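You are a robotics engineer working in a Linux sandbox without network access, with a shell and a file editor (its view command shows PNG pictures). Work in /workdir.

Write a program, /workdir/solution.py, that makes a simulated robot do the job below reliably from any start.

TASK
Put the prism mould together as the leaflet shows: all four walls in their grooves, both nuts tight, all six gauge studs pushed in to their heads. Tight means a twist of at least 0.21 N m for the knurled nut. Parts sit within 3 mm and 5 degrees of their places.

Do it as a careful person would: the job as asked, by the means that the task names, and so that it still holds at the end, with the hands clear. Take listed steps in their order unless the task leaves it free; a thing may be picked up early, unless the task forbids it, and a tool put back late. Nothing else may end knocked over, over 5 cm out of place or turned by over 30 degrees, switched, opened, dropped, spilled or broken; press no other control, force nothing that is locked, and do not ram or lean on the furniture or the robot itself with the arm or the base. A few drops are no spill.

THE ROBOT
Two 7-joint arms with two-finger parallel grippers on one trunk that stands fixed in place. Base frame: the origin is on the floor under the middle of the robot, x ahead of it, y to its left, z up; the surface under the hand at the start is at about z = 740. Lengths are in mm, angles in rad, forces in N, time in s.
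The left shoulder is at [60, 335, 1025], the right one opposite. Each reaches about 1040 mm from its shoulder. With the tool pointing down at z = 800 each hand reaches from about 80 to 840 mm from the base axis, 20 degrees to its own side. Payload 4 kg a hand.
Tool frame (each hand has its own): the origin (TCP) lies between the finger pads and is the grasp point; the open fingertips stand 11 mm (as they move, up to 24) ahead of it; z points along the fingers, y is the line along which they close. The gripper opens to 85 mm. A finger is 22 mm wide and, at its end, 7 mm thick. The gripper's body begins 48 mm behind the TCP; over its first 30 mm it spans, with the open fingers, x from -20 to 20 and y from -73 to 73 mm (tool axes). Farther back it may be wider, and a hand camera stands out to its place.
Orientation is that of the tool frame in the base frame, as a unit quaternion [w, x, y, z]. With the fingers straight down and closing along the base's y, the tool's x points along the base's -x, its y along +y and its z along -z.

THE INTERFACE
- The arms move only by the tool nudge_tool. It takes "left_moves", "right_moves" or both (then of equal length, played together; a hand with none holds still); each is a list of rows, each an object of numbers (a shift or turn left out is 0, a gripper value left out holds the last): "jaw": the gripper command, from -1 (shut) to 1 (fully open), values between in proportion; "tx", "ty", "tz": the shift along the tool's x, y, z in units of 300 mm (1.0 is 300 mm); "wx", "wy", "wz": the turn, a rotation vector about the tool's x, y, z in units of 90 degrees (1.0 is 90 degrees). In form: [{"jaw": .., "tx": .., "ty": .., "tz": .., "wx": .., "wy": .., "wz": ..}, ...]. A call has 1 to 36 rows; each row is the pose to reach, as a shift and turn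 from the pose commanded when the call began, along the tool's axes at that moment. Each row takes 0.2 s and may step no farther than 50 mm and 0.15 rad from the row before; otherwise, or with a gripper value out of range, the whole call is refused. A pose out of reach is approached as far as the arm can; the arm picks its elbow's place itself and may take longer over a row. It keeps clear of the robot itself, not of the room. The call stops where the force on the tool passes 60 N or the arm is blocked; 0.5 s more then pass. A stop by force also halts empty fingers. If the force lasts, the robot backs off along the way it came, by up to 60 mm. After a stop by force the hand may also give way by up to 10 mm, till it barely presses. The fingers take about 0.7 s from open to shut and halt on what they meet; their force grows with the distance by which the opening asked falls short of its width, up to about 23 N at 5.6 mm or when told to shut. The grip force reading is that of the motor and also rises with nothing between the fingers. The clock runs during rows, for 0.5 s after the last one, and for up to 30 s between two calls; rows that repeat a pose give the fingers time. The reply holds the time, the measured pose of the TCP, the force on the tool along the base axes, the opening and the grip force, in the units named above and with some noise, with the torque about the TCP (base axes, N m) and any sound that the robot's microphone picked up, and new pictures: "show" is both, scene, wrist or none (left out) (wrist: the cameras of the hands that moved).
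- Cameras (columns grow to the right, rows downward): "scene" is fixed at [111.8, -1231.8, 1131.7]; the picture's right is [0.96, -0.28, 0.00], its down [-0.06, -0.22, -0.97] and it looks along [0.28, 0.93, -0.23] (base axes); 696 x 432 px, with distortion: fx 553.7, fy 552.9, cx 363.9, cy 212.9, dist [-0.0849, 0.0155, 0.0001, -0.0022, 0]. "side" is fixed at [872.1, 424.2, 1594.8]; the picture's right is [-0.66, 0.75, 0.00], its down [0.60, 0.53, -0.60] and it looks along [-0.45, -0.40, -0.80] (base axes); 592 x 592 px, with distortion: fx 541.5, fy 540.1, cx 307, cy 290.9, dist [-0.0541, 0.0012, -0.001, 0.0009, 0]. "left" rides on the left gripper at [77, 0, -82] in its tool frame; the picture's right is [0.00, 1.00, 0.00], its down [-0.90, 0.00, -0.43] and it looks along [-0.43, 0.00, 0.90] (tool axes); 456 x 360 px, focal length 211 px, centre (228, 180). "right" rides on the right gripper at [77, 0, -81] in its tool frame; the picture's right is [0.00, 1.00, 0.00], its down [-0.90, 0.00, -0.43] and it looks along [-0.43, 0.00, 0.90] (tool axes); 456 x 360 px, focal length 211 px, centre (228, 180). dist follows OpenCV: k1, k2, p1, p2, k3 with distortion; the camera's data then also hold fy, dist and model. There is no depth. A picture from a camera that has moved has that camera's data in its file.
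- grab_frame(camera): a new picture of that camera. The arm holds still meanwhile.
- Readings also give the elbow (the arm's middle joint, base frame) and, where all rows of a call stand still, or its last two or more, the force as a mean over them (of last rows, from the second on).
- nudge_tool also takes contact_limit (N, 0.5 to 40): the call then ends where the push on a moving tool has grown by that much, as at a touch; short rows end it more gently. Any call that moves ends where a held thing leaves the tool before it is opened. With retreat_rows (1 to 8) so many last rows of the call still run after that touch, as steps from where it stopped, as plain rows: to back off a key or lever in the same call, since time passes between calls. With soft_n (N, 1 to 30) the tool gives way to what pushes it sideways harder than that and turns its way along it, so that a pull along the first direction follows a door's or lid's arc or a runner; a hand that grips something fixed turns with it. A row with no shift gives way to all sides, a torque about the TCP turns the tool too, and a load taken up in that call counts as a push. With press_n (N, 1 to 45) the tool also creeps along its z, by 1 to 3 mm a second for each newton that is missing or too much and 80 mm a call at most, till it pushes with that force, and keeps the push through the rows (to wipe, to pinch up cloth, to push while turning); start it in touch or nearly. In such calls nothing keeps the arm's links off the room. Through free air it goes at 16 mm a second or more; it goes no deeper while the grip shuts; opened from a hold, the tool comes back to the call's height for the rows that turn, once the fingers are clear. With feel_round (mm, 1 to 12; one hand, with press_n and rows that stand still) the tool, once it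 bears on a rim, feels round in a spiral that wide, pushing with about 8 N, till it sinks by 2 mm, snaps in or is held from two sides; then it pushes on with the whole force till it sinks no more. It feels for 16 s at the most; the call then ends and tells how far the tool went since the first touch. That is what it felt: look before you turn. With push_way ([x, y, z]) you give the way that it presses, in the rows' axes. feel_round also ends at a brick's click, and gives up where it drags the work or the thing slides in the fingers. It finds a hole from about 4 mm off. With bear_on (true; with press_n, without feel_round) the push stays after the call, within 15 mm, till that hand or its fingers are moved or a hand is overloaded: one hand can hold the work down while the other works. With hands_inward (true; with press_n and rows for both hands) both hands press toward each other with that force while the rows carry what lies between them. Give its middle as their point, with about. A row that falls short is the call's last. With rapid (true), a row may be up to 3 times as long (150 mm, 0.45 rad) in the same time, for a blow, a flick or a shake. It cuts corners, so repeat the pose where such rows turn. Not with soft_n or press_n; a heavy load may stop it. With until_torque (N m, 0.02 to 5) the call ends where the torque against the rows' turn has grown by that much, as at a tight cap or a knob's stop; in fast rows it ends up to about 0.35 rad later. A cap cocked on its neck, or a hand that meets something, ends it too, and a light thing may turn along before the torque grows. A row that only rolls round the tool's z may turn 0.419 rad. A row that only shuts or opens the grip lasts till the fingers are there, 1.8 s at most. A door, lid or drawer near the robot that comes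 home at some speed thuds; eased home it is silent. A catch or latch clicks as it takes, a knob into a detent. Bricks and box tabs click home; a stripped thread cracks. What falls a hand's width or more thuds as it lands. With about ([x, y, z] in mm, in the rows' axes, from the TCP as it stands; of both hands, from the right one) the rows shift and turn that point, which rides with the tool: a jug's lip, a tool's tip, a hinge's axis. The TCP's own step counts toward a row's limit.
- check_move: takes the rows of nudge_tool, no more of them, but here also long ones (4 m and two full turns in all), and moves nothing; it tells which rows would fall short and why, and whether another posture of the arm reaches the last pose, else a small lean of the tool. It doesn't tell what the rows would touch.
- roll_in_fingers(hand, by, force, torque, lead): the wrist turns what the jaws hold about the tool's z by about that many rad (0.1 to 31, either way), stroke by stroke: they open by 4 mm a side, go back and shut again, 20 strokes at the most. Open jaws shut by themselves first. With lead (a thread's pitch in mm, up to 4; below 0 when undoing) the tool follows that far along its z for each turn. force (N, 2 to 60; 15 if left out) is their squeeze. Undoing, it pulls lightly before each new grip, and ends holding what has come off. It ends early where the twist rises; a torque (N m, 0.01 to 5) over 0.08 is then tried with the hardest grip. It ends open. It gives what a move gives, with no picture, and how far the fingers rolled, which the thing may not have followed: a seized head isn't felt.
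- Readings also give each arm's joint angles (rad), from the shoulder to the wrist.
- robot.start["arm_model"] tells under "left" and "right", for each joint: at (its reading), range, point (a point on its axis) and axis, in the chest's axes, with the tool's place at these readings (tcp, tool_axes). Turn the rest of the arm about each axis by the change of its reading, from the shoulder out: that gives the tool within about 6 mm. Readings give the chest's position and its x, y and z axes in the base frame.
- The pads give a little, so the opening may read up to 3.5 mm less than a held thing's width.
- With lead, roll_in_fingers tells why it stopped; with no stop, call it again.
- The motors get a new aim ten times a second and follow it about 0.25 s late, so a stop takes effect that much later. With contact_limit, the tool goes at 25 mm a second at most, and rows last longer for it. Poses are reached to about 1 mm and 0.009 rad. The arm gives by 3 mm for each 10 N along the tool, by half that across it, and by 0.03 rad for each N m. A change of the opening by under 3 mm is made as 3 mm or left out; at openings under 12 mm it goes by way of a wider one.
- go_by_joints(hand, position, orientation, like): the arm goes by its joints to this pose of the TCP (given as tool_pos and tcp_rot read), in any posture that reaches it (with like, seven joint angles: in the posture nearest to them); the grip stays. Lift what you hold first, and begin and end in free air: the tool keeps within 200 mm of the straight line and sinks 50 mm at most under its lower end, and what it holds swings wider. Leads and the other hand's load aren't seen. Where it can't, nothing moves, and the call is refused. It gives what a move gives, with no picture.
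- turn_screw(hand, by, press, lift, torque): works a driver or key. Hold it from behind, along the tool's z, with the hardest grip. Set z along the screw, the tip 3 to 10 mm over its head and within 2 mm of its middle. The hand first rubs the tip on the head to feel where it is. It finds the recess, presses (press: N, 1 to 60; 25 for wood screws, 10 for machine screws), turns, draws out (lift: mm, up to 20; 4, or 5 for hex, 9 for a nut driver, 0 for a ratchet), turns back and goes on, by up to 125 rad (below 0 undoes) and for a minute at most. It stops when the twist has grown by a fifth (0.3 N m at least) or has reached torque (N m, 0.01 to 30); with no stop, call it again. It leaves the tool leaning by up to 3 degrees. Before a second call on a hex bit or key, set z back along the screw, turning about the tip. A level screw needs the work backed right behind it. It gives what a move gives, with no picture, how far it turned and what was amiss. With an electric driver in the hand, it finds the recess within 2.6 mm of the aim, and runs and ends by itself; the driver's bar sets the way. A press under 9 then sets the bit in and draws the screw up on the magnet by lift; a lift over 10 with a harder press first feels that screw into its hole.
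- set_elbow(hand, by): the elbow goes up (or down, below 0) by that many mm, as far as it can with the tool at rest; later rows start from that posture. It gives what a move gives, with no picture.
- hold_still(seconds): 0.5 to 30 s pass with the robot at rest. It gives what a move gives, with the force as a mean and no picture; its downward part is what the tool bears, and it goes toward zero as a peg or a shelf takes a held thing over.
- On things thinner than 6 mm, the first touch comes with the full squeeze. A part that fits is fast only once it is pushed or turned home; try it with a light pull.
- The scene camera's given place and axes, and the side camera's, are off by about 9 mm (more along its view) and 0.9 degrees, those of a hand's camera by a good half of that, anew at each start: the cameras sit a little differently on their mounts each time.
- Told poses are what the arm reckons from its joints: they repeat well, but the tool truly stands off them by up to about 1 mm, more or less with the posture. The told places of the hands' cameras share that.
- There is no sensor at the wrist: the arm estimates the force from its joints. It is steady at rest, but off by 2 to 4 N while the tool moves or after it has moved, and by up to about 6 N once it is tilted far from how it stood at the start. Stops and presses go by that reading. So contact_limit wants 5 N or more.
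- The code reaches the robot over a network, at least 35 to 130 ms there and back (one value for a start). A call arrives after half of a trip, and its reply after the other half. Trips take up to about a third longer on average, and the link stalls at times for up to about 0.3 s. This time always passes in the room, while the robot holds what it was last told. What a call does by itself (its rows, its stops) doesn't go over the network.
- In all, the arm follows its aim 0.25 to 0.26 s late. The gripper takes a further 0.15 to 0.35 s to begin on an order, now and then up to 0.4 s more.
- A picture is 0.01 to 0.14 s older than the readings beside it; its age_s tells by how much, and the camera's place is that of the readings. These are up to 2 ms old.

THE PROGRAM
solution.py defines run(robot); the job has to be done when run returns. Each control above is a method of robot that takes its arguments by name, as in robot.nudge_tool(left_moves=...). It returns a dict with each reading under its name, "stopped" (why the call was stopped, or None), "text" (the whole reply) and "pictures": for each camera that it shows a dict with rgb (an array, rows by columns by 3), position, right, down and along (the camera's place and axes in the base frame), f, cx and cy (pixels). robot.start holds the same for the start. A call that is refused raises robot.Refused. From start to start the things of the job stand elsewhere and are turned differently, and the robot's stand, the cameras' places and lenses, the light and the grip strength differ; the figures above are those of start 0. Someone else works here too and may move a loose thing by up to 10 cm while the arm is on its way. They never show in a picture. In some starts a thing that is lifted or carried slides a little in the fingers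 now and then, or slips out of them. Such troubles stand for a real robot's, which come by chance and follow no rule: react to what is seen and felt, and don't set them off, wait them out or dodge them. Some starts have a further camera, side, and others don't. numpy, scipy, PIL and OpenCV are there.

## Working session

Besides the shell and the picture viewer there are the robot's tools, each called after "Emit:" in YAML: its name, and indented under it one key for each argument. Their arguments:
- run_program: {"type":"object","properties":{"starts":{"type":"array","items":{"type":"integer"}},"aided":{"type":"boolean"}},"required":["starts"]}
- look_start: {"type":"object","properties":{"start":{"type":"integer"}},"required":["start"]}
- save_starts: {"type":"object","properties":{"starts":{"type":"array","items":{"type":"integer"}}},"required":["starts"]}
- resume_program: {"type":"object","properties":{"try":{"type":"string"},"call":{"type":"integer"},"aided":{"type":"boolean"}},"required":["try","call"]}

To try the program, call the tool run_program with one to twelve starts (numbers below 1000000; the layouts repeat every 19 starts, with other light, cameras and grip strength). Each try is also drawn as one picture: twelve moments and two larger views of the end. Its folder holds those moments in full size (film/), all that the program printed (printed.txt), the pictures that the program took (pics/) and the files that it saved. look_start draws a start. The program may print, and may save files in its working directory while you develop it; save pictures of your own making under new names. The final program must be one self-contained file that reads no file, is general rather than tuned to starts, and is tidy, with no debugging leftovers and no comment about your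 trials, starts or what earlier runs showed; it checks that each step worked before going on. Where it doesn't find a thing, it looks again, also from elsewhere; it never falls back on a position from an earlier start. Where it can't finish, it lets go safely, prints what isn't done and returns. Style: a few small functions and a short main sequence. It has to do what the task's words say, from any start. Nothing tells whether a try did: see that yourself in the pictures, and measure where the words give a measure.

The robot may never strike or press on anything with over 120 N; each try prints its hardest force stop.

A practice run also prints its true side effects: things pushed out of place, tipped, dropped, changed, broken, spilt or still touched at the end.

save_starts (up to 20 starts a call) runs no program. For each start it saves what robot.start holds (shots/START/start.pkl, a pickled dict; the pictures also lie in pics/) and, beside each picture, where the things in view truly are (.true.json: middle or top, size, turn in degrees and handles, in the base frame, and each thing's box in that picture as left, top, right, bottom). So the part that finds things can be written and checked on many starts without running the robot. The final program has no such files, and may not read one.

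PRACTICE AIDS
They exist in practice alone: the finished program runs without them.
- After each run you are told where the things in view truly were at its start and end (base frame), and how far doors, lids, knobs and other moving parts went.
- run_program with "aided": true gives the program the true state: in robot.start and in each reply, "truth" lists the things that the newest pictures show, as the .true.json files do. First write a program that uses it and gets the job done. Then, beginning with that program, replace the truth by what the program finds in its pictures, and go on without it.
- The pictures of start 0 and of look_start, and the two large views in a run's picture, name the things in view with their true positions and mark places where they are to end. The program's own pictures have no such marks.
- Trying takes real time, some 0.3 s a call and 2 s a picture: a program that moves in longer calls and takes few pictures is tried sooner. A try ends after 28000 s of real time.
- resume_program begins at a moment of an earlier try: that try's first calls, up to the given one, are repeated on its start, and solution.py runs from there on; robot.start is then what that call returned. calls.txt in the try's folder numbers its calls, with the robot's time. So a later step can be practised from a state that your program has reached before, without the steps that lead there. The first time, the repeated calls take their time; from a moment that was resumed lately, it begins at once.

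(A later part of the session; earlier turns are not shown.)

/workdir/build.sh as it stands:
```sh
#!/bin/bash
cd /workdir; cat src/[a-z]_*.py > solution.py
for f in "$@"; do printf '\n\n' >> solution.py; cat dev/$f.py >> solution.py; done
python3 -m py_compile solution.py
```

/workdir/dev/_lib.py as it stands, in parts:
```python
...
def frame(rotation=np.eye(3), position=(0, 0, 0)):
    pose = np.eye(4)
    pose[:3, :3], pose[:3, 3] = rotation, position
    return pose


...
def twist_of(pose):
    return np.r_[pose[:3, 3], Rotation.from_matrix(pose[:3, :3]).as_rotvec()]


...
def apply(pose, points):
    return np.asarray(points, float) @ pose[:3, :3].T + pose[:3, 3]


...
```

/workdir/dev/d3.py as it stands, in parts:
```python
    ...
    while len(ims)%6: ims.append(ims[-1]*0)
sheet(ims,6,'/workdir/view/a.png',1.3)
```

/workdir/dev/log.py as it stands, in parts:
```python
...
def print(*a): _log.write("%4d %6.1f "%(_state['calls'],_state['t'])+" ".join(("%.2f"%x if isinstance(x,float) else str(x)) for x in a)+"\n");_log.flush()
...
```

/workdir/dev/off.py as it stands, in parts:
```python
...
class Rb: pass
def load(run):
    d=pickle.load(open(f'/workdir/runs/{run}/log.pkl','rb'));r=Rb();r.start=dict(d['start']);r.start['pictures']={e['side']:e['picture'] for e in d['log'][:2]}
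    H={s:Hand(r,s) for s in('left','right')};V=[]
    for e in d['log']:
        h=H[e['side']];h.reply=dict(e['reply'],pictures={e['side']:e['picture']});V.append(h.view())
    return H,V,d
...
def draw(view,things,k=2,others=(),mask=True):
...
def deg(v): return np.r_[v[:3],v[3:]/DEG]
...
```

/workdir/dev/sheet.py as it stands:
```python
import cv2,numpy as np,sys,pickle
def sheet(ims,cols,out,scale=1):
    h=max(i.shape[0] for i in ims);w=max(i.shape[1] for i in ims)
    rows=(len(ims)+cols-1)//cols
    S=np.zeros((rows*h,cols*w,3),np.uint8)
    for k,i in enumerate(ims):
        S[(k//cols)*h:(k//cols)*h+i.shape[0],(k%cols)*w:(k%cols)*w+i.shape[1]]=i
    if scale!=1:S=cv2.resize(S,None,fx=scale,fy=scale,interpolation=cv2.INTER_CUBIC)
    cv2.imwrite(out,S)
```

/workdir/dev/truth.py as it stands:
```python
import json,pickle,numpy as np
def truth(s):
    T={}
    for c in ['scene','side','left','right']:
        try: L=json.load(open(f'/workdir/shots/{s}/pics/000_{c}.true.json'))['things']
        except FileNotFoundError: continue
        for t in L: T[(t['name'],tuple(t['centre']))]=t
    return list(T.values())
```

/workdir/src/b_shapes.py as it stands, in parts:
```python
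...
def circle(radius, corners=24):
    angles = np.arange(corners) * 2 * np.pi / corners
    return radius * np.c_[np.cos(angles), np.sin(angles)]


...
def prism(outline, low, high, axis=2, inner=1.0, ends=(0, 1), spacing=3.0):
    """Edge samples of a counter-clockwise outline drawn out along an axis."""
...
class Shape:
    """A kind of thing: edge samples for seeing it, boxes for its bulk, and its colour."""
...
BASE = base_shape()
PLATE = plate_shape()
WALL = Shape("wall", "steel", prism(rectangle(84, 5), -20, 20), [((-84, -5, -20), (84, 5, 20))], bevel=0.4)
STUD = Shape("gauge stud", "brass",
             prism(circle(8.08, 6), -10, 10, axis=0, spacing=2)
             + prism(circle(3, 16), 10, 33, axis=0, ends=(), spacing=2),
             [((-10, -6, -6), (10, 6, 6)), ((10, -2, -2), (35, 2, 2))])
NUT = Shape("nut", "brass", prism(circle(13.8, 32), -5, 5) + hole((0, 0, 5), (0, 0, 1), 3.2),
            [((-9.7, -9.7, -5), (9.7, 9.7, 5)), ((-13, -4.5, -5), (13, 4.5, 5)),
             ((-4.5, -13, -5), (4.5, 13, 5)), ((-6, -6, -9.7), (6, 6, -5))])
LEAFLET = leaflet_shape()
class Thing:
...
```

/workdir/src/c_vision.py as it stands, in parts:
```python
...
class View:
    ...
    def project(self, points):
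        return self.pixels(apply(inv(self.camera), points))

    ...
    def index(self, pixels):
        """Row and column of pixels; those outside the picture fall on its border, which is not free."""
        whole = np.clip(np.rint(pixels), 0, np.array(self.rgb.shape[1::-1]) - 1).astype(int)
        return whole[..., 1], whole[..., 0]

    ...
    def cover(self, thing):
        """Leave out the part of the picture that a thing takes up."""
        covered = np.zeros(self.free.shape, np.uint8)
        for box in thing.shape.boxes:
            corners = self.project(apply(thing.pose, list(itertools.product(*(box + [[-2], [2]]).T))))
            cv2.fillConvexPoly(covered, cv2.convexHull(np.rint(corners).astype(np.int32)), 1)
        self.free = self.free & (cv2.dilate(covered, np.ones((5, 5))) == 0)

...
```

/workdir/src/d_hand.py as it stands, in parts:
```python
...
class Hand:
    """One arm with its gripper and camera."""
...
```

```bash
cd /workdir && tail -12 runs/005_start4/calls.txt | cut -c1-300; cat > dev/rd.py <<'EOF'
from off import *
SH={s.name:s for s in(BASE,PLATE,WALL,NUT,STUD,LEAFLET)}
def entries(run):
    f=open(f'/workdir/runs/{run}/views.pkl','rb');E=[]
    while True:
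        try: E.append(pickle.load(f))
        except (EOFError,pickle.UnpicklingError): break
    return E
class Run:
    def __init__(s,run):
        s.E=entries(run);r=Rb();r.start=pickle.load(open(f'/workdir/runs/{run}/start.pkl','rb'));r.start['pictures']={e['side']:e['picture'] for e in s.E[:2]}
        s.H={k:Hand(r,k) for k in('left','right')}
        for e in s.E:
            if e['cal']: s.H[e['side']].mount=e['mount'];s.H[e['side']].calibrated=True
    def view(s,i):
        e=s.E[i];h=s.H[e['side']];h.reply=dict(e['reply'],pictures={e['side']:e['picture']});return h.view()
    def things(s,i):
        out=[]
        for n,p,pl in s.E[i]['things']: t=Thing(SH[n],p);t.placed=pl;out.append(t)
        return out
    def raw(s,i):
        im=s.E[i]['picture']['rgb'][...,::-1].copy();cv2.putText(im,str(i),(5,15),0,.5,(0,0,255),1);return im
if __name__=='__main__':
    R=Run(sys.argv[1]);cols=int(sys.argv[2]);sc=float(sys.argv[3]);ims=[]
    for a in sys.argv[4:]:
        if a.endswith('d'):
            i=int(a[:-1]);T=R.things(min(i+1,len(R.E)-1));v=R.view(i)
            if R.E[i]['held']:
                j=min(i+1,len(R.E)-1);g=R.E[j]['grip'] if R.E[j]['held'] else R.E[i]['grip'];P=v.tool@inv(g)
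                min([t for t in T if t.shape.name==R.E[i]['held'] and not t.placed],key=lambda t:norm(t.at-P[:3,3])).pose=P
            ims.append(cv2.resize(draw(v,[t for t in T if t.shape is not LEAFLET],3,T),None,fx=sc/3,fy=sc/3,interpolation=cv2.INTER_AREA))
        else: ims.append(cv2.resize(R.raw(int(a)),None,fx=sc,fy=sc,interpolation=cv2.INTER_CUBIC))
    sheet(ims,cols,'/workdir/view/a.png')
EOF
cd dev; python3 - <<'EOF'
from rd import *
E=entries('005_start4');print(len(E));print(E[-2]['reply']['text']);print([k for k in E[-2]['reply']])
EOF
grep view ../runs/005_start4/dbg.txt | awk '{printf "%s:%s ",$1,$4}'; python3 rd.py 005_start4 3 1.12 21d 22d 27d 37d 41d 45d 46 49 51
```

```text
166 322.4 s nudge_tool
167 323.3 s nudge_tool
168 385.9 s roll_in_fingers
169 386.8 s nudge_tool
170 446.6 s roll_in_fingers
171 447.4 s nudge_tool
172 525.8 s roll_in_fingers
173 526.6 s nudge_tool
174 606.1 s roll_in_fingers
175 607.0 s nudge_tool
176 680.6 s roll_in_fingers
177 681.5 s nudge_tool
51
time: 607.0
left_tool_pos: [380.3, 520.4, 1059.8]
left_tcp_rot: [-0.001, -0.643, 0.766, -0.002]
left_ft_force: [-2.1, -2.0, -0.7]
left_mean force: [-2.04, -1.94, -0.63]
left_moment: [0.22, -0.39, -0.17]
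left_grip_width: 85.3
left_gripper_force: 0.0
left_joint angles: [-0.588, 0.161, -0.054, 1.637, 0.005, 1.344, 2.279]
left_elbow: [113.0, 372.1, 1440.0]
right_tool_pos: [627.4, -144.4, 824.2]
right_tcp_rot: [0.003, 0.955, -0.295, 0.011]
right_ft_force: [0.8, 1.5, -2.0]
right_mean force: [0.71, 1.65, -2.05]
right_moment: [-0.33, 0.1, 0.04]
right_grip_width: 41.6
right_gripper_force: 0.0
right_joint angles: [0.4, 0.874, 0.152, 1.239, -0.115, 1.023, -0.841]
right_elbow: [360.1, -209.1, 1294.1]
right joints allow a turn about the tool's z of: [2.618, -4.538]
chest position: [0.2, 0.0, 1024.9]
chest axes: [[1.0, 0.0, 0.0], [0.0, 1.0, 0.0], [0.0, 0.0, 1.0]]
['stopped', 'text', 'time', 'left_tool_pos', 'left_tcp_rot', 'left_ft_force', 'left_mean force', 'left_moment', 'left_grip_width', 'left_gripper_force', 'left_joint angles', 'left_elbow', 'right_tool_pos', 'right_tcp_rot', 'right_ft_force', 'right_mean force', 'right_moment', 'right_grip_width', 'right_gripper_force', 'right_joint angles', 'right_elbow', "right joints allow a turn about the tool's z of", 'chest position', 'chest axes']
0:0 0:1 3:2 5:3 7:4 9:5 11:6 13:7 15:8 17:9 21:10 23:11 25:12 27:13 29:14 31:15 33:16 35:17 39:18 51:19 53:20 55:21 61:22 66:23 71:24 76:25 81:26 84:27 87:28 90:29 102:30 104:31 107:32 113:33 116:34 119:35 123:36 135:37 137:38 139:39 145:40 150:41 155:42 160:43 165:44 167:45 169:46 171:47 173:48 175:49 177:50 Traceback (most recent call last):
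  File "/workdir/dev/rd.py", line 32, in <module>
    else: ims.append(cv2.resize(R.raw(int(a)),None,fx=sc,fy=sc,interpolation=cv2.INTER_CUBIC))
                                ~~~~~^^^^^^^^
  File "/workdir/dev/rd.py", line 22, in raw
    im=s.E[i]['picture']['rgb'][...,::-1].copy();cv2.putText(im,str(i),(5,15),0,.5,(0,0,255),1);return im
       ~~~^^^
IndexError: list index out of range
```

View /workdir/view/a.png

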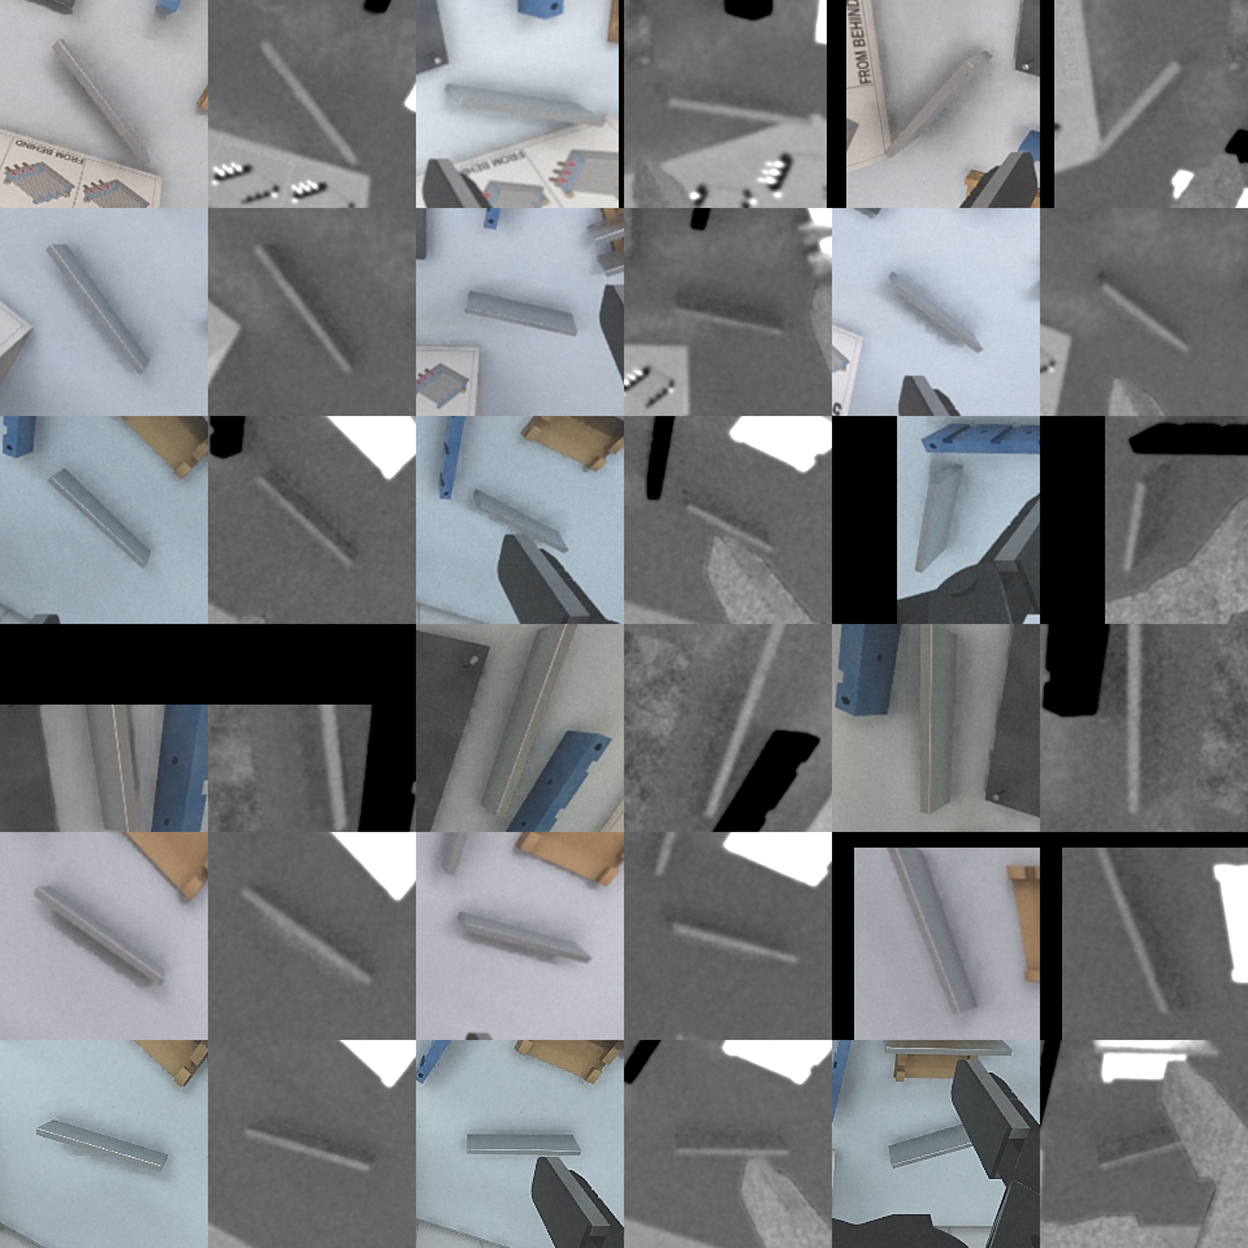

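```bash
cd /workdir/dev; python3 rd.py 005_start4 3 1.12 21d 22d 27d 37d 41d 45d 46 48 50
```

```text
(no output)
```

View /workdir/view/a.png

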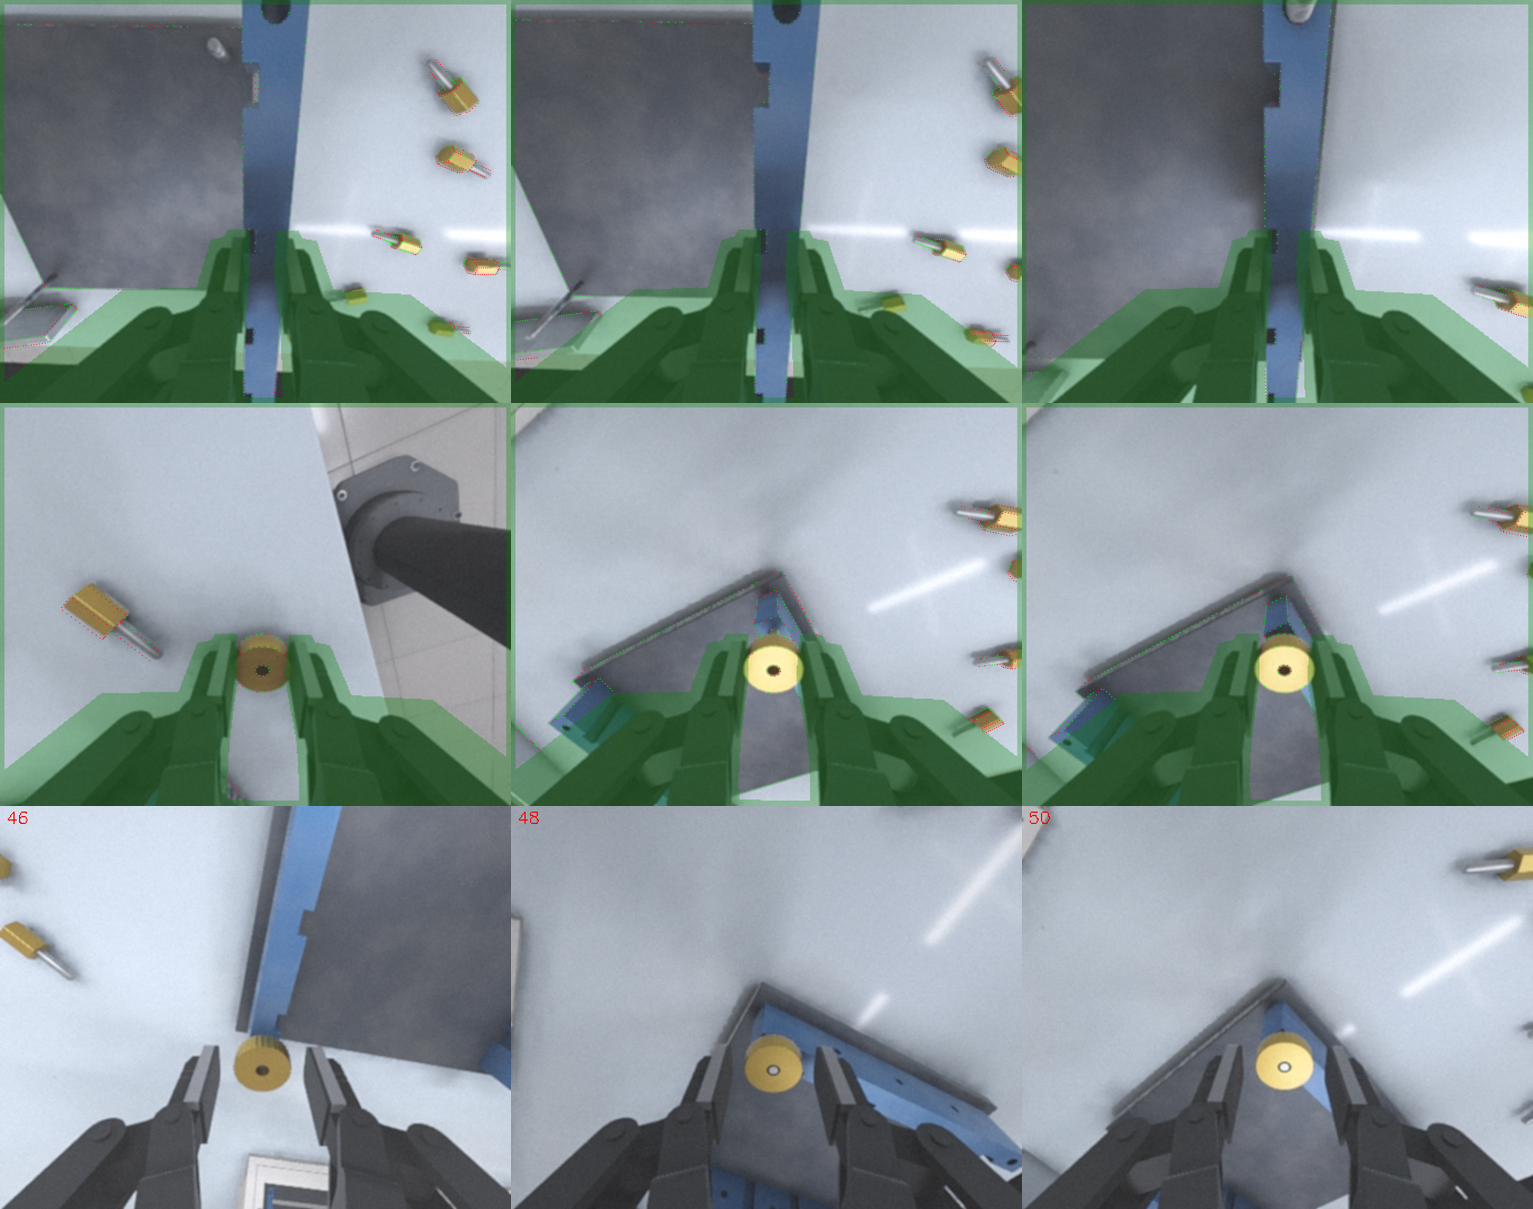

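```bash
cd /workdir && cat > dev/t_arm.py <<'EOF'
def run(robot):
    import os
    print(os.path.exists('/workdir/runs/005_start4/views.pkl'),list(robot.start))
    r=robot.roll_in_fingers(hand='right',by=6.0,force=15,torque=0.3,lead=1.0);print(r['text'].split('chest axes')[-1],[l for l in r['text'].split('\n') if not l.startswith(('left','right','chest'))],r['stopped'],r['time'],list(r)[-6:])
    r=robot.nudge_tool(right_moves=[dict(tz=-.05),dict(tz=-.1),dict(tz=-.15)])
    D=[]
    def rec(tag,r):
        D.append((tag,r['right_tool_pos'],r['right_tcp_rot'],r['right_joint angles'],r['right_ft_force'],r['right_moment']))
    rec('0',r)
    for k in range(4): rec('still',robot.hold_still(seconds=1.0))
    for key,step in(('tx',.2/300),('ty',.2/300),('tz',.2/300),('wx',.1/90),('wy',.1/90),('wz',.1/90)):
        for sgn in [1]*12+[-1]*12:
            rec(key+'%+d'%sgn,robot.nudge_tool(right_moves=[{key:sgn*step}]))
    for k in range(4):
        for sgn in(-1,1):
            rec('z10%+d'%sgn,robot.nudge_tool(right_moves=[dict(tz=sgn*2*(i+1)/300) for i in range(5)]))
            rec('still',robot.nudge_tool(right_moves=[dict(tz=0)]))
    pickle.dump(D,open('arm.pkl','wb'))
EOF
./build.sh log t_arm
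```

```text
(no output)
```

Emit:
resume_program:
  try: "005_start4"
  call: 173

```text
start 4: the program ran to its end; ended at 760 s after 166 calls; force stops 0; side effects: none; picture: runs/006_start4/film.png
truly, at the start (base frame, mm): mould base middle [534.0, -59.0, 774.0], turned 91.0 degrees; end plate middle [554.0, -209.0, 760.0], turned -91.0 degrees; end plate middle [634.0, 102.0, 760.0], turned -101.0 degrees; mould wall middle [364.0, 114.0, 760.0], turned 103.0 degrees; mould wall middle [555.0, 335.0, 766.0], turned -87.0 degrees; mould wall middle [434.0, 275.0, 760.0], turned -88.0 degrees; mould wall middle [589.0, 180.0, 760.0], turned 168.0 degrees; gauge stud middle [415.0, -265.0, 747.0], turned -70.0 degrees; gauge stud middle [620.0, -297.0, 747.0], turned -126.0 degrees; gauge stud middle [491.0, -296.0, 747.0], turned -106.0 degrees; gauge stud middle [373.0, -395.0, 747.0], turned -98.0 degrees; gauge stud middle [465.0, -401.0, 747.0], turned -91.0 degrees; gauge stud middle [563.0, -334.0, 747.0], turned -113.0 degrees; knurled nut middle [520.0, -461.0, 747.0], turned -44.0 degrees; knurled nut middle [362.0, -223.0, 747.0], turned -118.0 degrees; wooden holder middle [580.0, 336.0, 748.0], turned -87.0 degrees
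truly, at the end (base frame, mm): mould base middle [534.0, -59.0, 774.0], turned 91.0 degrees; end plate middle [536.0, -147.0, 774.0], turned -88.0 degrees; end plate middle [531.0, 28.0, 774.0], turned 91.0 degrees; mould wall middle [364.0, 114.0, 760.0], turned 103.0 degrees; mould wall middle [555.0, 335.0, 766.0], turned -87.0 degrees; mould wall middle [434.0, 275.0, 760.0], turned -88.0 degrees; mould wall middle [589.0, 180.0, 760.0], turned 168.0 degrees; gauge stud middle [415.0, -265.0, 747.0], turned -70.0 degrees; gauge stud middle [620.0, -297.0, 747.0], turned -126.0 degrees; gauge stud middle [491.0, -296.0, 747.0], turned -106.0 degrees; gauge stud middle [373.0, -395.0, 747.0], turned -98.0 degrees; gauge stud middle [465.0, -401.0, 747.0], turned -91.0 degrees; gauge stud middle [563.0, -334.0, 747.0], turned -113.0 degrees; knurled nut middle [520.0, -461.0, 747.0], turned -44.0 degrees; knurled nut middle [628.0, -145.0, 801.0], turned 158.0 degrees; leaflet middle [884.0, 93.0, 873.0], turned -88.0 degrees
```

```bash
cd /workdir; cut -c1-900 runs/006_start4/dbg.txt; cd dev; python3 - <<'EOF'
from off import *
D=pickle.load(open('../runs/006_start4/arm.pkl','rb'))
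def P(d): w,x,y,z=d[2];return frame(Rotation.from_quat([x,y,z,w]).as_matrix(),d[1])
P0=P(D[0])
for i,d in enumerate(D):
    if i<5 or i>148 or (i<77 and i%2==0) or (i>=77 and i%4==0): print(d[0],' '.join('%5.1f'%a for a in deg(twist_of(inv(P0)@P(d)))),'|',' '.join('%3d'%a for a in np.round((np.array(d[3])-D[0][3])*1000)))
EOF
```

```text
   0    0.0 True ['stopped', 'text', 'time', 'left_tool_pos', 'left_tcp_rot', 'left_ft_force', 'left_mean force', 'left_moment', 'left_grip_width', 'left_gripper_force', 'left_joint angles', 'left_elbow', 'right_tool_pos', 'right_tcp_rot', 'right_ft_force', 'right_mean force', 'right_moment', 'right_grip_width', 'right_gripper_force', 'right_joint angles', 'right_elbow', "right joints allow a turn about the tool's z of", 'chest position', 'chest axes', 'pictures', 'arm_model']
   0    0.0 : [[1.0, 0.0, 0.0], [0.0, 1.0, 0.0], [0.0, 0.0, 1.0]]
fingers rolled: 5.445
strokes: 10 ['time: 606.0', 'fingers rolled: 5.445', 'strokes: 10'] None 606.00 ['right_elbow', 'chest position', 'chest axes', 'fingers rolled', 'strokes', 'pictures']
0   0.0   0.0   0.0   0.0   0.0   0.0 |   0   0   0   0   0   0   0
still  -0.0   0.0   0.2  -0.1   0.0  -0.0 |   0   1   0  -2   0   2   0
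still  -0.0   0.0   0.1   0.0   0.0   0.0 |   0   1   0  -2   0   2   0
still  -0.0   0.0   0.1   0.0   0.0   0.0 |   0   1   0  -2   0   2   0
still  -0.0   0.0   0.1   0.0   0.0   0.0 |   0   1   0  -2   0   2   0
tx+1  -0.0   0.0   0.1   0.0   0.0   0.0 |   0   1   0  -2   0   2   0
tx+1  -0.0   0.0   0.1   0.0   0.0   0.0 |   0   1   0  -2   0   2   0
tx+1   1.0  -0.3  -0.2  -0.1   0.0  -0.0 |  -2   3   0  -5   0   5   2
tx+1   1.0  -0.3  -0.2   0.0   0.0   0.0 |  -2   3   0  -5   0   5   2
tx+1   1.4   0.8   0.2   0.0   0.0   0.0 |  -4   1   0  -4   0   4   4
tx+1   2.5   0.1  -0.3   0.0   0.0   0.0 |  -6   5   0  -7   0   5   4
tx-1   2.5   0.1  -0.3   0.0   0.0   0.0 |  -6   3   0  -7   0   5   4
tx-1   1.6   0.7  -0.2   0.0   0.1  -0.1 |  -4   1   0  -4   0   4   2
tx-1   1.1  -0.3  -0.1  -0.1   0.0  -0.0 |  -2   3   0  -5   0   5   2
tx-1   1.2  -0.3  -0.2   0.0  -0.0  -0.0 |  -2   3   0  -5   0   5   2
tx-1   0.3  -0.1  -0.1   0.0   0.1   0.0 |  -2   1   0  -2   0   4   0
tx-1   0.3  -0.1  -0.1   0.0   0.1   0.0 |  -2   1   0  -2   0   4   0
ty+1   0.3  -0.1  -0.1   0.0   0.1   0.0 |  -2   1   0  -2   0   4   0
ty+1  -0.7   0.5  -0.0   0.0   0.1  -0.1 |   0   0   0   3   0   0   0
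ty+1  -0.3   1.4  -0.3   0.0  -0.0  -0.0 |  -2  -2   0   5   0   0   2
ty+1  -0.3   1.4  -0.2   0.0  -0.0  -0.0 |  -2  -2   0   5   0   0   2
ty+1  -0.3   1.4  -0.2   0.0  -0.0  -0.0 |  -2  -2   0   5   0   0   2
ty+1   0.2   2.4  -0.3   0.0  -0.0  -0.0 |  -4  -4   0   7   0  -1   4
ty-1   0.2   2.4  -0.3   0.0  -0.0  -0.0 |  -4  -4   0   7   0  -1   4
ty-1  -0.1   1.4  -0.1   0.0  -0.0  -0.1 |  -2  -2   0   5   0   0   2
ty-1  -0.1   1.5  -0.1   0.0   0.0   0.0 |  -2  -2   0   5   0   0   2
ty-1  -0.0   1.6  -0.1   0.0   0.0   0.0 |  -2  -2   0   5   0   0   2
ty-1  -0.6   0.5  -0.2  -0.1   0.0  -0.0 |   0   0   0   2   0   2   0
ty-1  -0.6   0.5  -0.2   0.0   0.1  -0.0 |   0   0   0   2   0   2   0
tz+1  -0.6   0.5  -0.2   0.0   0.1  -0.0 |   0   0   0   2   0   2   0
tz+1   0.3  -0.0   0.7   0.0   0.1  -0.0 |  -2   1   0   0   0   0   0
tz+1   0.3  -0.0   0.8   0.0   0.1  -0.0 |  -2   1   0   0   0   0   0
tz+1   0.3  -0.0   0.8   0.0   0.1  -0.0 |  -2   1   0   0   0   0   0
tz+1   0.4   0.2   1.7   0.0   0.1  -0.0 |  -2   3   0   0   0  -1   2
tz+1   0.4   0.2   1.7   0.0   0.1  -0.0 |  -2   3   0   0   0  -1   2
tz-1   0.4   0.2   1.7   0.0   0.1  -0.0 |  -2   3   0   0   0  -1   2
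tz-1   0.4   0.2   1.7   0.0   0.1  -0.0 |  -2   3   0   0   0  -1   2
tz-1   0.7   0.1   0.8   0.0   0.1  -0.0 |  -2   1   0   0   0   0   2
tz-1   0.5   0.1   0.9   0.0   0.1  -0.0 |  -2   3   0   0   0   2   2
tz-1   0.6   0.2   0.9   0.0   0.1  -0.0 |  -2   1   0   0   0   2   2
tz-1   0.6   0.1  -0.1   0.0   0.1  -0.0 |  -2   1   0  -2   0   4   2
wx+1   0.6   0.1  -0.1   0.0   0.1  -0.0 |  -2   1   0  -2   0   4   2
wx+1   0.2  -0.2   0.2   0.4  -0.1  -0.0 |  -7  -2  -5   5  -5  -5   5
wx+1   0.2  -0.0   0.2   1.1   0.0   0.0 |  -9 -11  -7  22  -7 -26   9
wx-1   0.2  -0.0   0.1   1.1   0.0   0.0 |  -9 -11  -7  22  -7 -26   9
wx-1   0.1  -0.1   0.0   0.4  -0.1   0.0 |  -7  -2  -5   5  -5  -5   5
wx-1   0.1   0.1  -0.2   0.0  -0.0  -0.1 |   0   1   0  -2   0   4   0
wy+1   0.1   0.1  -0.2  -0.1   0.0  -0.1 |   0   1   0  -2   0   4   0
wy+1   0.5   0.3  -0.5  -0.0   0.6  -0.0 |   7  -4   6   7   7  -7  -7
wy+1   0.0   0.4  -0.0   0.1   1.2   0.0 |  12  -9   7  19   9 -22  -8
wy-1   0.3   0.4  -0.1  -0.0   0.6  -0.0 |   7  -4   6   7   7  -7  -7
wy-1   0.1   0.3  -0.1  -0.0   0.6  -0.0 |   7  -4   6   9   7  -8  -7
wy-1   0.2   0.3  -0.1  -0.3   0.1  -0.0 |   3   1   2  -4   4   5  -3
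wz+1   0.1   0.3  -0.1  -0.3   0.1   0.5 |   5   3   6  -4   2   7 -12
wz+1   0.2   0.3  -0.1  -0.3   0.1   0.5 |   3   3   6  -4   2   7 -12
wz+1  -0.1  -0.0  -0.0  -0.0   0.0   1.3 |   3   1   6   0  -3   2 -21
wz-1  -0.1   0.1  -0.0  -0.0   0.0   0.7 |   1   1   4   0  -2   2 -14
wz-1   0.1   0.1   0.0  -0.0  -0.0   0.2 |   0   1   2   0   0   2  -5
wz-1  -0.1   0.1  -0.0  -0.0  -0.0   0.2 |   1   1   2   0   0   2  -5
z10-1   0.1   0.0 -10.3  -0.0  -0.0   0.2 |   0 -11   2 -12   2  26  -7
still  -0.1  -0.1 -10.3  -0.0  -0.0   0.2 |   1 -11   2 -12   2  26  -7
z10+1   0.3  -0.1   0.0  -0.0  -0.0   0.2 |   0   1   2  -2   0   4  -5
still   0.3  -0.1  -0.2  -0.0  -0.0   0.2 |   0   1   2  -2   0   4  -5
z10-1   0.0   0.1 -10.2  -0.0  -0.0   0.2 |   0 -11   2 -12   2  25  -7
still   0.0   0.1 -10.2  -0.0  -0.0   0.2 |   0 -11   2 -12   2  25  -7
z10+1  -0.0   0.0   0.1  -0.1   0.0   0.2 |   0   1   2   0   0   2  -5
still   0.1  -0.1  -0.3  -0.0  -0.0   0.2 |   0   0   2   0   0   2  -5
z10-1   0.1   0.3 -10.2  -0.0  -0.0   0.2 |   0 -13   2 -11   2  25  -7
still  -0.0   0.4  -9.8  -0.0  -0.0   0.2 |   0 -11   2 -11   2  25  -7
z10+1  -0.1   0.2   0.3  -0.1   0.0   0.2 |   0   1   2   0   0   2  -5
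still  -0.0   0.1  -0.1  -0.0  -0.0   0.2 |   0   0   2   0   0   2  -5
z10-1   0.1   0.3 -10.7  -0.0  -0.0   0.2 |   0 -13   2 -11   2  25  -5
still  -0.1   0.3 -10.2  -0.0  -0.0   0.2 |   0 -11   2 -12   2  25  -5
z10+1   0.2   0.3  -0.5  -0.1   0.0   0.2 |   0   0   2   0   0   4  -5
still   0.2   0.3  -0.9  -0.0  -0.0   0.2 |   0   0   2   0   0   4  -5
```

```bash
cd /workdir/dev; python3 - <<'EOF'
from rd import *
import json
D=pickle.load(open('../runs/006_start4/arm.pkl','rb'))
p=np.array([d[1] for d in D])
print(np.unique(p[:77,0],return_counts=True));print(np.unique(p[:77,1],return_counts=True));print(np.unique(p[:77,2],return_counts=True))
q=np.array([d[2] for d in D]);import collections
print(collections.Counter(map(tuple,q[77:150].tolist())))
for run in('005_start0','005_start4','005_start13'):
  E=entries(run)
  for side in('left','right'):
    P=np.array([e['reply'][side+'_tool_pos'] for e in E if e['side']==side]);Q=np.array([e['reply'][side+'_tcp_rot'] for e in E if e['side']==side])
    st=np.arange(.8,1.4,.00005)
    for k in range(3):
        u=np.unique(np.round(P[:,k]/2,0),return_index=True)[1];a=abs(np.exp(2j*np.pi*P[u,k][:,None]/st).mean(0));print(run[-2:],side[0],k,len(u),'%.4f %.2f'%(st[a.argmax()],a.max()),'at1: %.2f'%abs(np.exp(2j*np.pi*P[u,k]).mean()),end=' | ')
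    print()
EOF
python3 rd.py 005_start0 3 1.1 21 26 27
```

```text
(array([625.2, 625.4, 625.5, 625.6, 626.4, 626.7, 626.8, 626.9, 627.1, 627.3, 627.4, 627.5, 627.6, 628.4]), array([ 5,  6,  5,  7,  9, 22,  5,  2,  1,  1,  5,  1,  3,  5]))
(array([-146.1, -146. , -145.5, -145.4, -145.3, -145.2, -145.1, -145. , -144.9, -144.4, -144.3, -144.2, -144.1, -144. , -143.9, -143.8]), array([ 1,  4,  1,  5,  1,  2,  3,  1,  5,  6, 17,  3,  5, 11, 11,  1]))
(array([867.3, 867.4, 868.2, 868.3, 868.4, 868.9, 869. , 869.1, 869.2, 869.3, 869.4, 869.5]), array([ 1,  8,  5,  5,  1,  2,  7,  2, 16, 18, 11,  1]))
Counter({(0.004, 0.955, -0.295, 0.014): 8, (-0.007, 0.955, -0.295, 0.012): 6, (0.004, 0.955, -0.295, 0.019): 6, (0.005, 0.956, -0.295, 0.009): 6, (0.002, 0.955, -0.297, 0.009): 6, (-0.002, 0.956, -0.295, 0.009): 5, (0.005, 0.954, -0.299, 0.009): 5, (0.002, 0.953, -0.301, 0.009): 5, (0.003, 0.956, -0.294, 0.009): 4, (0.002, 0.956, -0.295, 0.01): 3, (-0.002, 0.955, -0.295, 0.009): 3, (0.002, 0.956, -0.294, 0.009): 3, (0.002, 0.953, -0.302, 0.009): 3, (0.002, 0.952, -0.306, 0.009): 3, (0.003, 0.956, -0.295, 0.009): 1, (-0.007, 0.955, -0.295, 0.013): 1, (-0.003, 0.956, -0.294, 0.013): 1, (-0.003, 0.956, -0.295, 0.013): 1, (0.002, 0.956, -0.294, 0.013): 1, (0.001, 0.956, -0.294, 0.014): 1, (0.005, 0.955, -0.295, 0.014): 1})
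t0 l 0 9 1.3023 0.73 at1: 0.13 | t0 l 1 9 0.9570 0.93 at1: 0.46 | t0 l 2 3 0.9632 1.00 at1: 0.87 | 
t0 r 0 12 0.8037 0.67 at1: 0.21 | t0 r 1 14 1.0021 0.54 at1: 0.10 | t0 r 2 10 1.0482 0.74 at1: 0.37 | 
t4 l 0 11 0.9808 0.69 at1: 0.28 | t4 l 1 12 1.1612 0.75 at1: 0.30 | t4 l 2 11 1.0937 0.70 at1: 0.35 | 
t4 r 0 15 0.8181 0.68 at1: 0.08 | t4 r 1 17 0.8707 0.59 at1: 0.06 | t4 r 2 18 1.0278 0.54 at1: 0.28 | 
13 l 0 12 0.8895 0.70 at1: 0.08 | 13 l 1 12 1.2244 0.76 at1: 0.10 | 13 l 2 14 0.8994 0.58 at1: 0.02 | 
13 r 0 12 1.0771 0.75 at1: 0.28 | 13 r 1 12 1.0298 0.80 at1: 0.05 | 13 r 2 11 1.2817 0.69 at1: 0.60 | 
```

View /workdir/view/a.png

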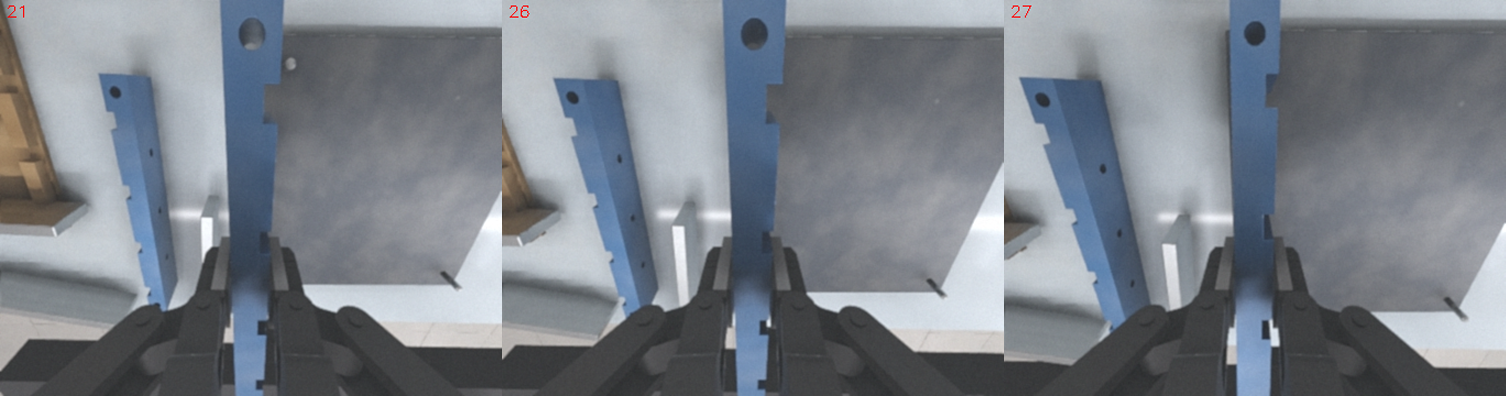

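```bash
cd /workdir
cat > dev/t_arm.py <<'EOF'
def run(robot):
    def show(tag,r): print(tag,r['time'],np.array(r['right_tool_pos']),r['right_joint angles'][6],'F',np.array(r['right_ft_force']),'M',np.array(r['right_moment']),r['right_grip_width'],r['right_gripper_force'],r['stopped'],[l for l in r['text'].split('\n') if not l.startswith(('left','right','chest','time'))])
    N=lambda *rows,**k:robot.nudge_tool(right_moves=list(rows),**k)
    show('0',robot.start)
    for k in range(4): show('back',N(dict(wz=-.1/1.571)))
    for k in range(4): show('free',N(dict(wz=.05/1.571)))
    show('shut',N(dict(jaw=-1),dict(jaw=-1)))
    for k in range(14): show('grip',N(dict(wz=.02/1.571 if k<6 else .1/1.571)))
    show('open',N(dict(jaw=-.1),dict(jaw=-.1)))
    show('back',N(*[dict(wz=-.3*(k+1)/1.571) for k in range(3)]))
    for t in(.22,.26):
        show('roll%.2f'%t,robot.roll_in_fingers(hand='right',by=3.0,force=15,torque=t,lead=1.0))
    show('shut',N(dict(jaw=-1),dict(jaw=-1)))
    for t in(.15,.22,.3):
        show('until%.2f'%t,N(*[dict(wz=.03*(k+1)/1.571) for k in range(20)],until_torque=t))
        show('open',N(dict(jaw=-.1),dict(jaw=-.1)));show('shut',N(dict(jaw=-1),dict(jaw=-1)))
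EOF
./build.sh log t_arm
```

```text
(no output)
```

Emit:
resume_program:
  try: "005_start4"
  call: 173

```text
start 4: the program ran to its end; ended at 600 s after 37 calls; force stops 0; side effects: mould nut1 is still touched; picture: runs/007_start4/film.png
truly, at the start (base frame, mm): mould base middle [534.0, -59.0, 774.0], turned 91.0 degrees; end plate middle [554.0, -209.0, 760.0], turned -91.0 degrees; end plate middle [634.0, 102.0, 760.0], turned -101.0 degrees; mould wall middle [364.0, 114.0, 760.0], turned 103.0 degrees; mould wall middle [555.0, 335.0, 766.0], turned -87.0 degrees; mould wall middle [434.0, 275.0, 760.0], turned -88.0 degrees; mould wall middle [589.0, 180.0, 760.0], turned 168.0 degrees; gauge stud middle [415.0, -265.0, 747.0], turned -70.0 degrees; gauge stud middle [620.0, -297.0, 747.0], turned -126.0 degrees; gauge stud middle [491.0, -296.0, 747.0], turned -106.0 degrees; gauge stud middle [373.0, -395.0, 747.0], turned -98.0 degrees; gauge stud middle [465.0, -401.0, 747.0], turned -91.0 degrees; gauge stud middle [563.0, -334.0, 747.0], turned -113.0 degrees; knurled nut middle [520.0, -461.0, 747.0], turned -44.0 degrees; knurled nut middle [362.0, -223.0, 747.0], turned -118.0 degrees; wooden holder middle [580.0, 336.0, 748.0], turned -87.0 degrees
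truly, at the end (base frame, mm): mould base middle [534.0, -59.0, 774.0], turned 91.0 degrees; end plate middle [536.0, -147.0, 774.0], turned -88.0 degrees; end plate middle [531.0, 28.0, 774.0], turned 91.0 degrees; mould wall middle [364.0, 114.0, 760.0], turned 103.0 degrees; mould wall middle [555.0, 335.0, 766.0], turned -87.0 degrees; mould wall middle [434.0, 275.0, 760.0], turned -88.0 degrees; mould wall middle [589.0, 180.0, 760.0], turned 168.0 degrees; gauge stud middle [415.0, -265.0, 747.0], turned -70.0 degrees; gauge stud middle [620.0, -297.0, 747.0], turned -126.0 degrees; gauge stud middle [491.0, -296.0, 747.0], turned -106.0 degrees; gauge stud middle [373.0, -395.0, 747.0], turned -98.0 degrees; gauge stud middle [465.0, -401.0, 747.0], turned -91.0 degrees; gauge stud middle [563.0, -334.0, 747.0], turned -113.0 degrees; knurled nut middle [520.0, -461.0, 747.0], turned -44.0 degrees; knurled nut middle [628.0, -145.0, 801.0], turned 159.0 degrees; leaflet middle [884.0, 93.0, 873.0], turned -88.0 degrees
```

```bash
cd /workdir; cut -c12-330 runs/007_start4/dbg.txt
```

```text
 0 526.60 [ 627.7 -144.9  824.3] -1.24 F [0.1 1.7 0.4] M [-0.46  0.02  0.09] 41.60 0.10 None []
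 back 527.60 [ 627.6 -144.7  824.1] -1.16 F [ 1.   3.8 -0.4] M [-0.75  0.13  0.01] 41.60 0.00 None []
 back 528.50 [ 627.9 -145.   824. ] -1.07 F [1.2 1.2 0.2] M [-0.23  0.2   0.06] 41.60 0.00 None []
 back 529.30 [ 627.6 -144.8  824.7] -0.99 F [1.1 0.7 0.1] M [-0.17  0.13  0.12] 41.60 0.10 None []
 back 530.20 [ 627.7 -145.7  824.4] -0.90 F [ 0.9  1.2 -0.2] M [-0.26  0.19  0.05] 41.60 0.30 None []
 free 531.10 [ 627.9 -145.1  823.8] -0.94 F [ 1.   2.9 -1.6] M [-0.46  0.2   0.09] 41.60 0.00 None []
 free 532.00 [ 628.1 -144.9  824.2] -0.99 F [-0.9  4.  -1.3] M [-0.63 -0.08  0.08] 41.60 0.00 None []
 free 532.80 [ 628.1 -145.   824.1] -1.03 F [-0.7  2.8  0.1] M [-0.46  0.    0.07] 41.60 0.00 None []
 free 533.70 [ 628.1 -145.1  824.1] -1.07 F [-0.5  1.5  0.1] M [-0.29  0.    0.06] 41.60 0.20 None []
 shut 535.40 [ 628.2 -145.   824. ] -1.08 F [ 1.4  3.2 -0.9] M [-0.45  0.05  0.11] 27.90 22.80 None []
 grip 536.20 [ 628.3 -145.1  824. ] -1.09 F [ 0.   1.3 -0.5] M [-0.32  0.13  0.18] 27.90 22.70 None []
 grip 537.00 [ 628.2 -145.   824. ] -1.11 F [-0.4  1.9 -1.1] M [-0.4  -0.03  0.21] 27.90 23.00 None []
 grip 537.90 [ 628.1 -144.9  824. ] -1.12 F [-0.5  0.9 -0.8] M [-0.28  0.02  0.18] 27.90 22.30 None []
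 grip 538.80 [ 628.1 -144.9  824. ] -1.14 F [-0.7  1.   1.8] M [-0.31  0.06  0.12] 27.50 22.60 None []
 grip 539.60 [ 628.1 -144.9  824. ] -1.16 F [-0.7  0.6  0.3] M [-0.24 -0.01  0.17] 27.50 23.00 None []
 grip 540.50 [ 628.1 -145.   824. ] -1.18 F [-1.   0.7  0.4] M [-0.22 -0.02  0.13] 27.50 23.50 None []
 grip 541.40 [ 628.1 -145.2  824. ] -1.26 F [-1.9  1.9 -0.2] M [-0.49 -0.19  0.15] 27.30 22.40 None []
 grip 542.20 [ 627.9 -144.8  824. ] -1.34 F [ 2.1  2.4 -0.5] M [-0.49  0.31  0.33] 27.50 22.70 None []
 grip 543.10 [ 627.9 -144.8  824. ] -1.43 F [-0.9  2.1  0.3] M [-0.45 -0.15  0.36] 27.90 23.00 None []
 grip 544.00 [ 627.9 -144.8  824. ] -1.52 F [-0.1  1.3 -1.2] M [-0.29 -0.06  0.24] 27.90 22.80 None []
 grip 544.80 [ 627.8 -144.8  824. ] -1.60 F [-0.8  2.4 -2.4] M [-0.43 -0.22  0.18] 27.50 22.70 None []
 grip 545.70 [ 627.9 -145.   824. ] -1.69 F [-0.5 -0.3 -0.3] M [-0.12 -0.06  0.07] 27.30 23.20 None []
 grip 546.60 [ 627.7 -145.5  823.9] -1.76 F [-1.6  1.2 -1. ] M [-0.45 -0.19  0.36] 27.30 23.10 None []
 grip 548.20 [ 627.7 -144.4  823.9] -1.86 F [1.1 4.8 0.4] M [-0.3  -0.07  0.2 ] 27.50 22.80 None []
 open 550.40 [ 627.7 -144.9  824. ] -1.86 F [-1.6  2.3 -0.7] M [-0.42 -0.28  0.08] 38.00 0.10 None []
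 back 551.90 [ 628.3 -145.3  824.1] -1.37 F [ 1.4  1.5 -0.2] M [-0.42  0.23  0.12] 38.00 0.00 None []
 roll0.22 564.20 [ 628.1 -144.9  823.8] -1.59 F [-1.2  0.7 -0.9] M [-0.24 -0.09  0.14] 42.40 0.00 the twist at the wrist rose to the torque asked for ['fingers rolled: 0.035', 'strokes: 2', 'stopped: the twist at the wrist rose to the torque asked for']
 roll0.26 585.10 [ 628.2 -144.3  823.5] -2.22 F [-0.2  1.7 -0.3] M [-0.35 -0.06  0.08] 40.70 0.10 None ['fingers rolled: 3.002', 'strokes: 3']
 shut 586.60 [ 628.2 -144.3  823.5] -2.22 F [-0.6  1.4  1.5] M [-0.34  0.01  0.08] 27.50 23.00 None []
 until0.15 588.60 [ 628.3 -144.3  823.4] -2.35 F [0.3 0.7 0.4] M [-0.29  0.05  0.  ] 27.30 23.00 stopped in row 7 (right hand): the torque grew by the amount asked; the commanded pose is now the measured one ['stopped in row 7 (right hand): the torque grew by the amount asked; the commanded pose is now the measured on
 open 590.10 [ 628.3 -144.3  823.5] -2.35 F [0.5 0.8 0.4] M [-0.28  0.02  0.03] 38.40 0.10 None []
 shut 591.50 [ 628.3 -144.3  823.5] -2.34 F [0.1 1.2 1.2] M [-0.31 -0.11  0.03] 26.90 22.70 None []
 until0.22 592.60 [ 628.3 -144.3  823.5] -2.36 F [ 0.1  1.5 -1.2] M [-0.3  -0.09 -0.06] 27.30 22.90 stopped in row 3 (right hand): the torque grew by the amount asked; the commanded pose is now the measured one ['stopped in row 3 (right hand): the torque grew by the amount asked; the commanded pose is now the measured
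 open 594.10 [ 628.3 -144.3  823.5] -2.36 F [-0.2  1.3 -1.1] M [-0.32 -0.12  0.05] 38.40 0.00 None []
 shut 595.50 [ 628.4 -144.3  823.6] -2.36 F [ 0.6  1.4 -1.2] M [-0.23 -0.01  0.02] 27.30 22.70 None []
 until0.30 596.90 [ 628.4 -144.4  823.6] -2.40 F [0.  0.4 0.9] M [-0.21 -0.1   0.08] 27.30 23.00 stopped in row 3 (right hand): the torque grew by the amount asked; the commanded pose is now the measured one ['stopped in row 3 (right hand): the torque grew by the amount asked; the commanded pose is now the measured on
 open 598.30 [ 628.4 -144.4  823.6] -2.40 F [-0.3  0.5  0.9] M [-0.2  -0.11  0.1 ] 38.90 0.00 None []
 shut 599.90 [ 628.4 -144.4  823.6] -2.40 F [0.  0.3 0.9] M [-0.13 -0.06  0.11] 27.30 23.30 None []
```

```bash
cd /workdir/dev; cat > p1.py <<'EOF'
from rd import *
def pins():
    S=[]
    for x,y in itertools.product((-92,92),(-88,88)):
        h=55 if x*y<0 else 20
        S+=prism(circle(3,16)+(x,y),4,h,ends=(1,),inner=0,spacing=2)
    return Shape('pins','steel',S,BASE.boxes[1:]*1+np.array([[.9,.9,0],[-.9,-.9,0]]),bevel=0)
PINS=pins();ims=[]
for run,idx in(('005_start0',[21]),('005_start4',[21,32]),('005_start13',[21,31,32])):
    R=Run(run)
    for i in idx:
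        if not R.E[i]['held']: continue
        v=R.view(i);j=i+1
        while R.E[j+1]['held'] and j<i+5: j+=1
        b=R.things(j)[0];p=Thing(PINS,b.pose);v.cover(Thing(PLATE,v.tool@inv(R.E[i+1]['grip'])))
        im=draw(v,[b,p],8,mask=False)
        for x,y in itertools.product((-92,92),(-88,88)):
            c=v.project(apply(b.pose,[(x,y,45 if x*y<0 else 15)]))[0]
            if v.free[v.index(c)]:
                c=(c*8).astype(int);m=cv2.copyMakeBorder(im,180,180,180,180,0)[c[1]:c[1]+360,c[0]:c[0]+360].copy();cv2.putText(m,f'{run[4:]} {i} {x} {y}',(5,20),0,.6,(0,255,255),1);ims.append(m)
sheet(ims,4,'/workdir/view/a.png')
EOF
python3 p1.py
```

```text
(no output)
```

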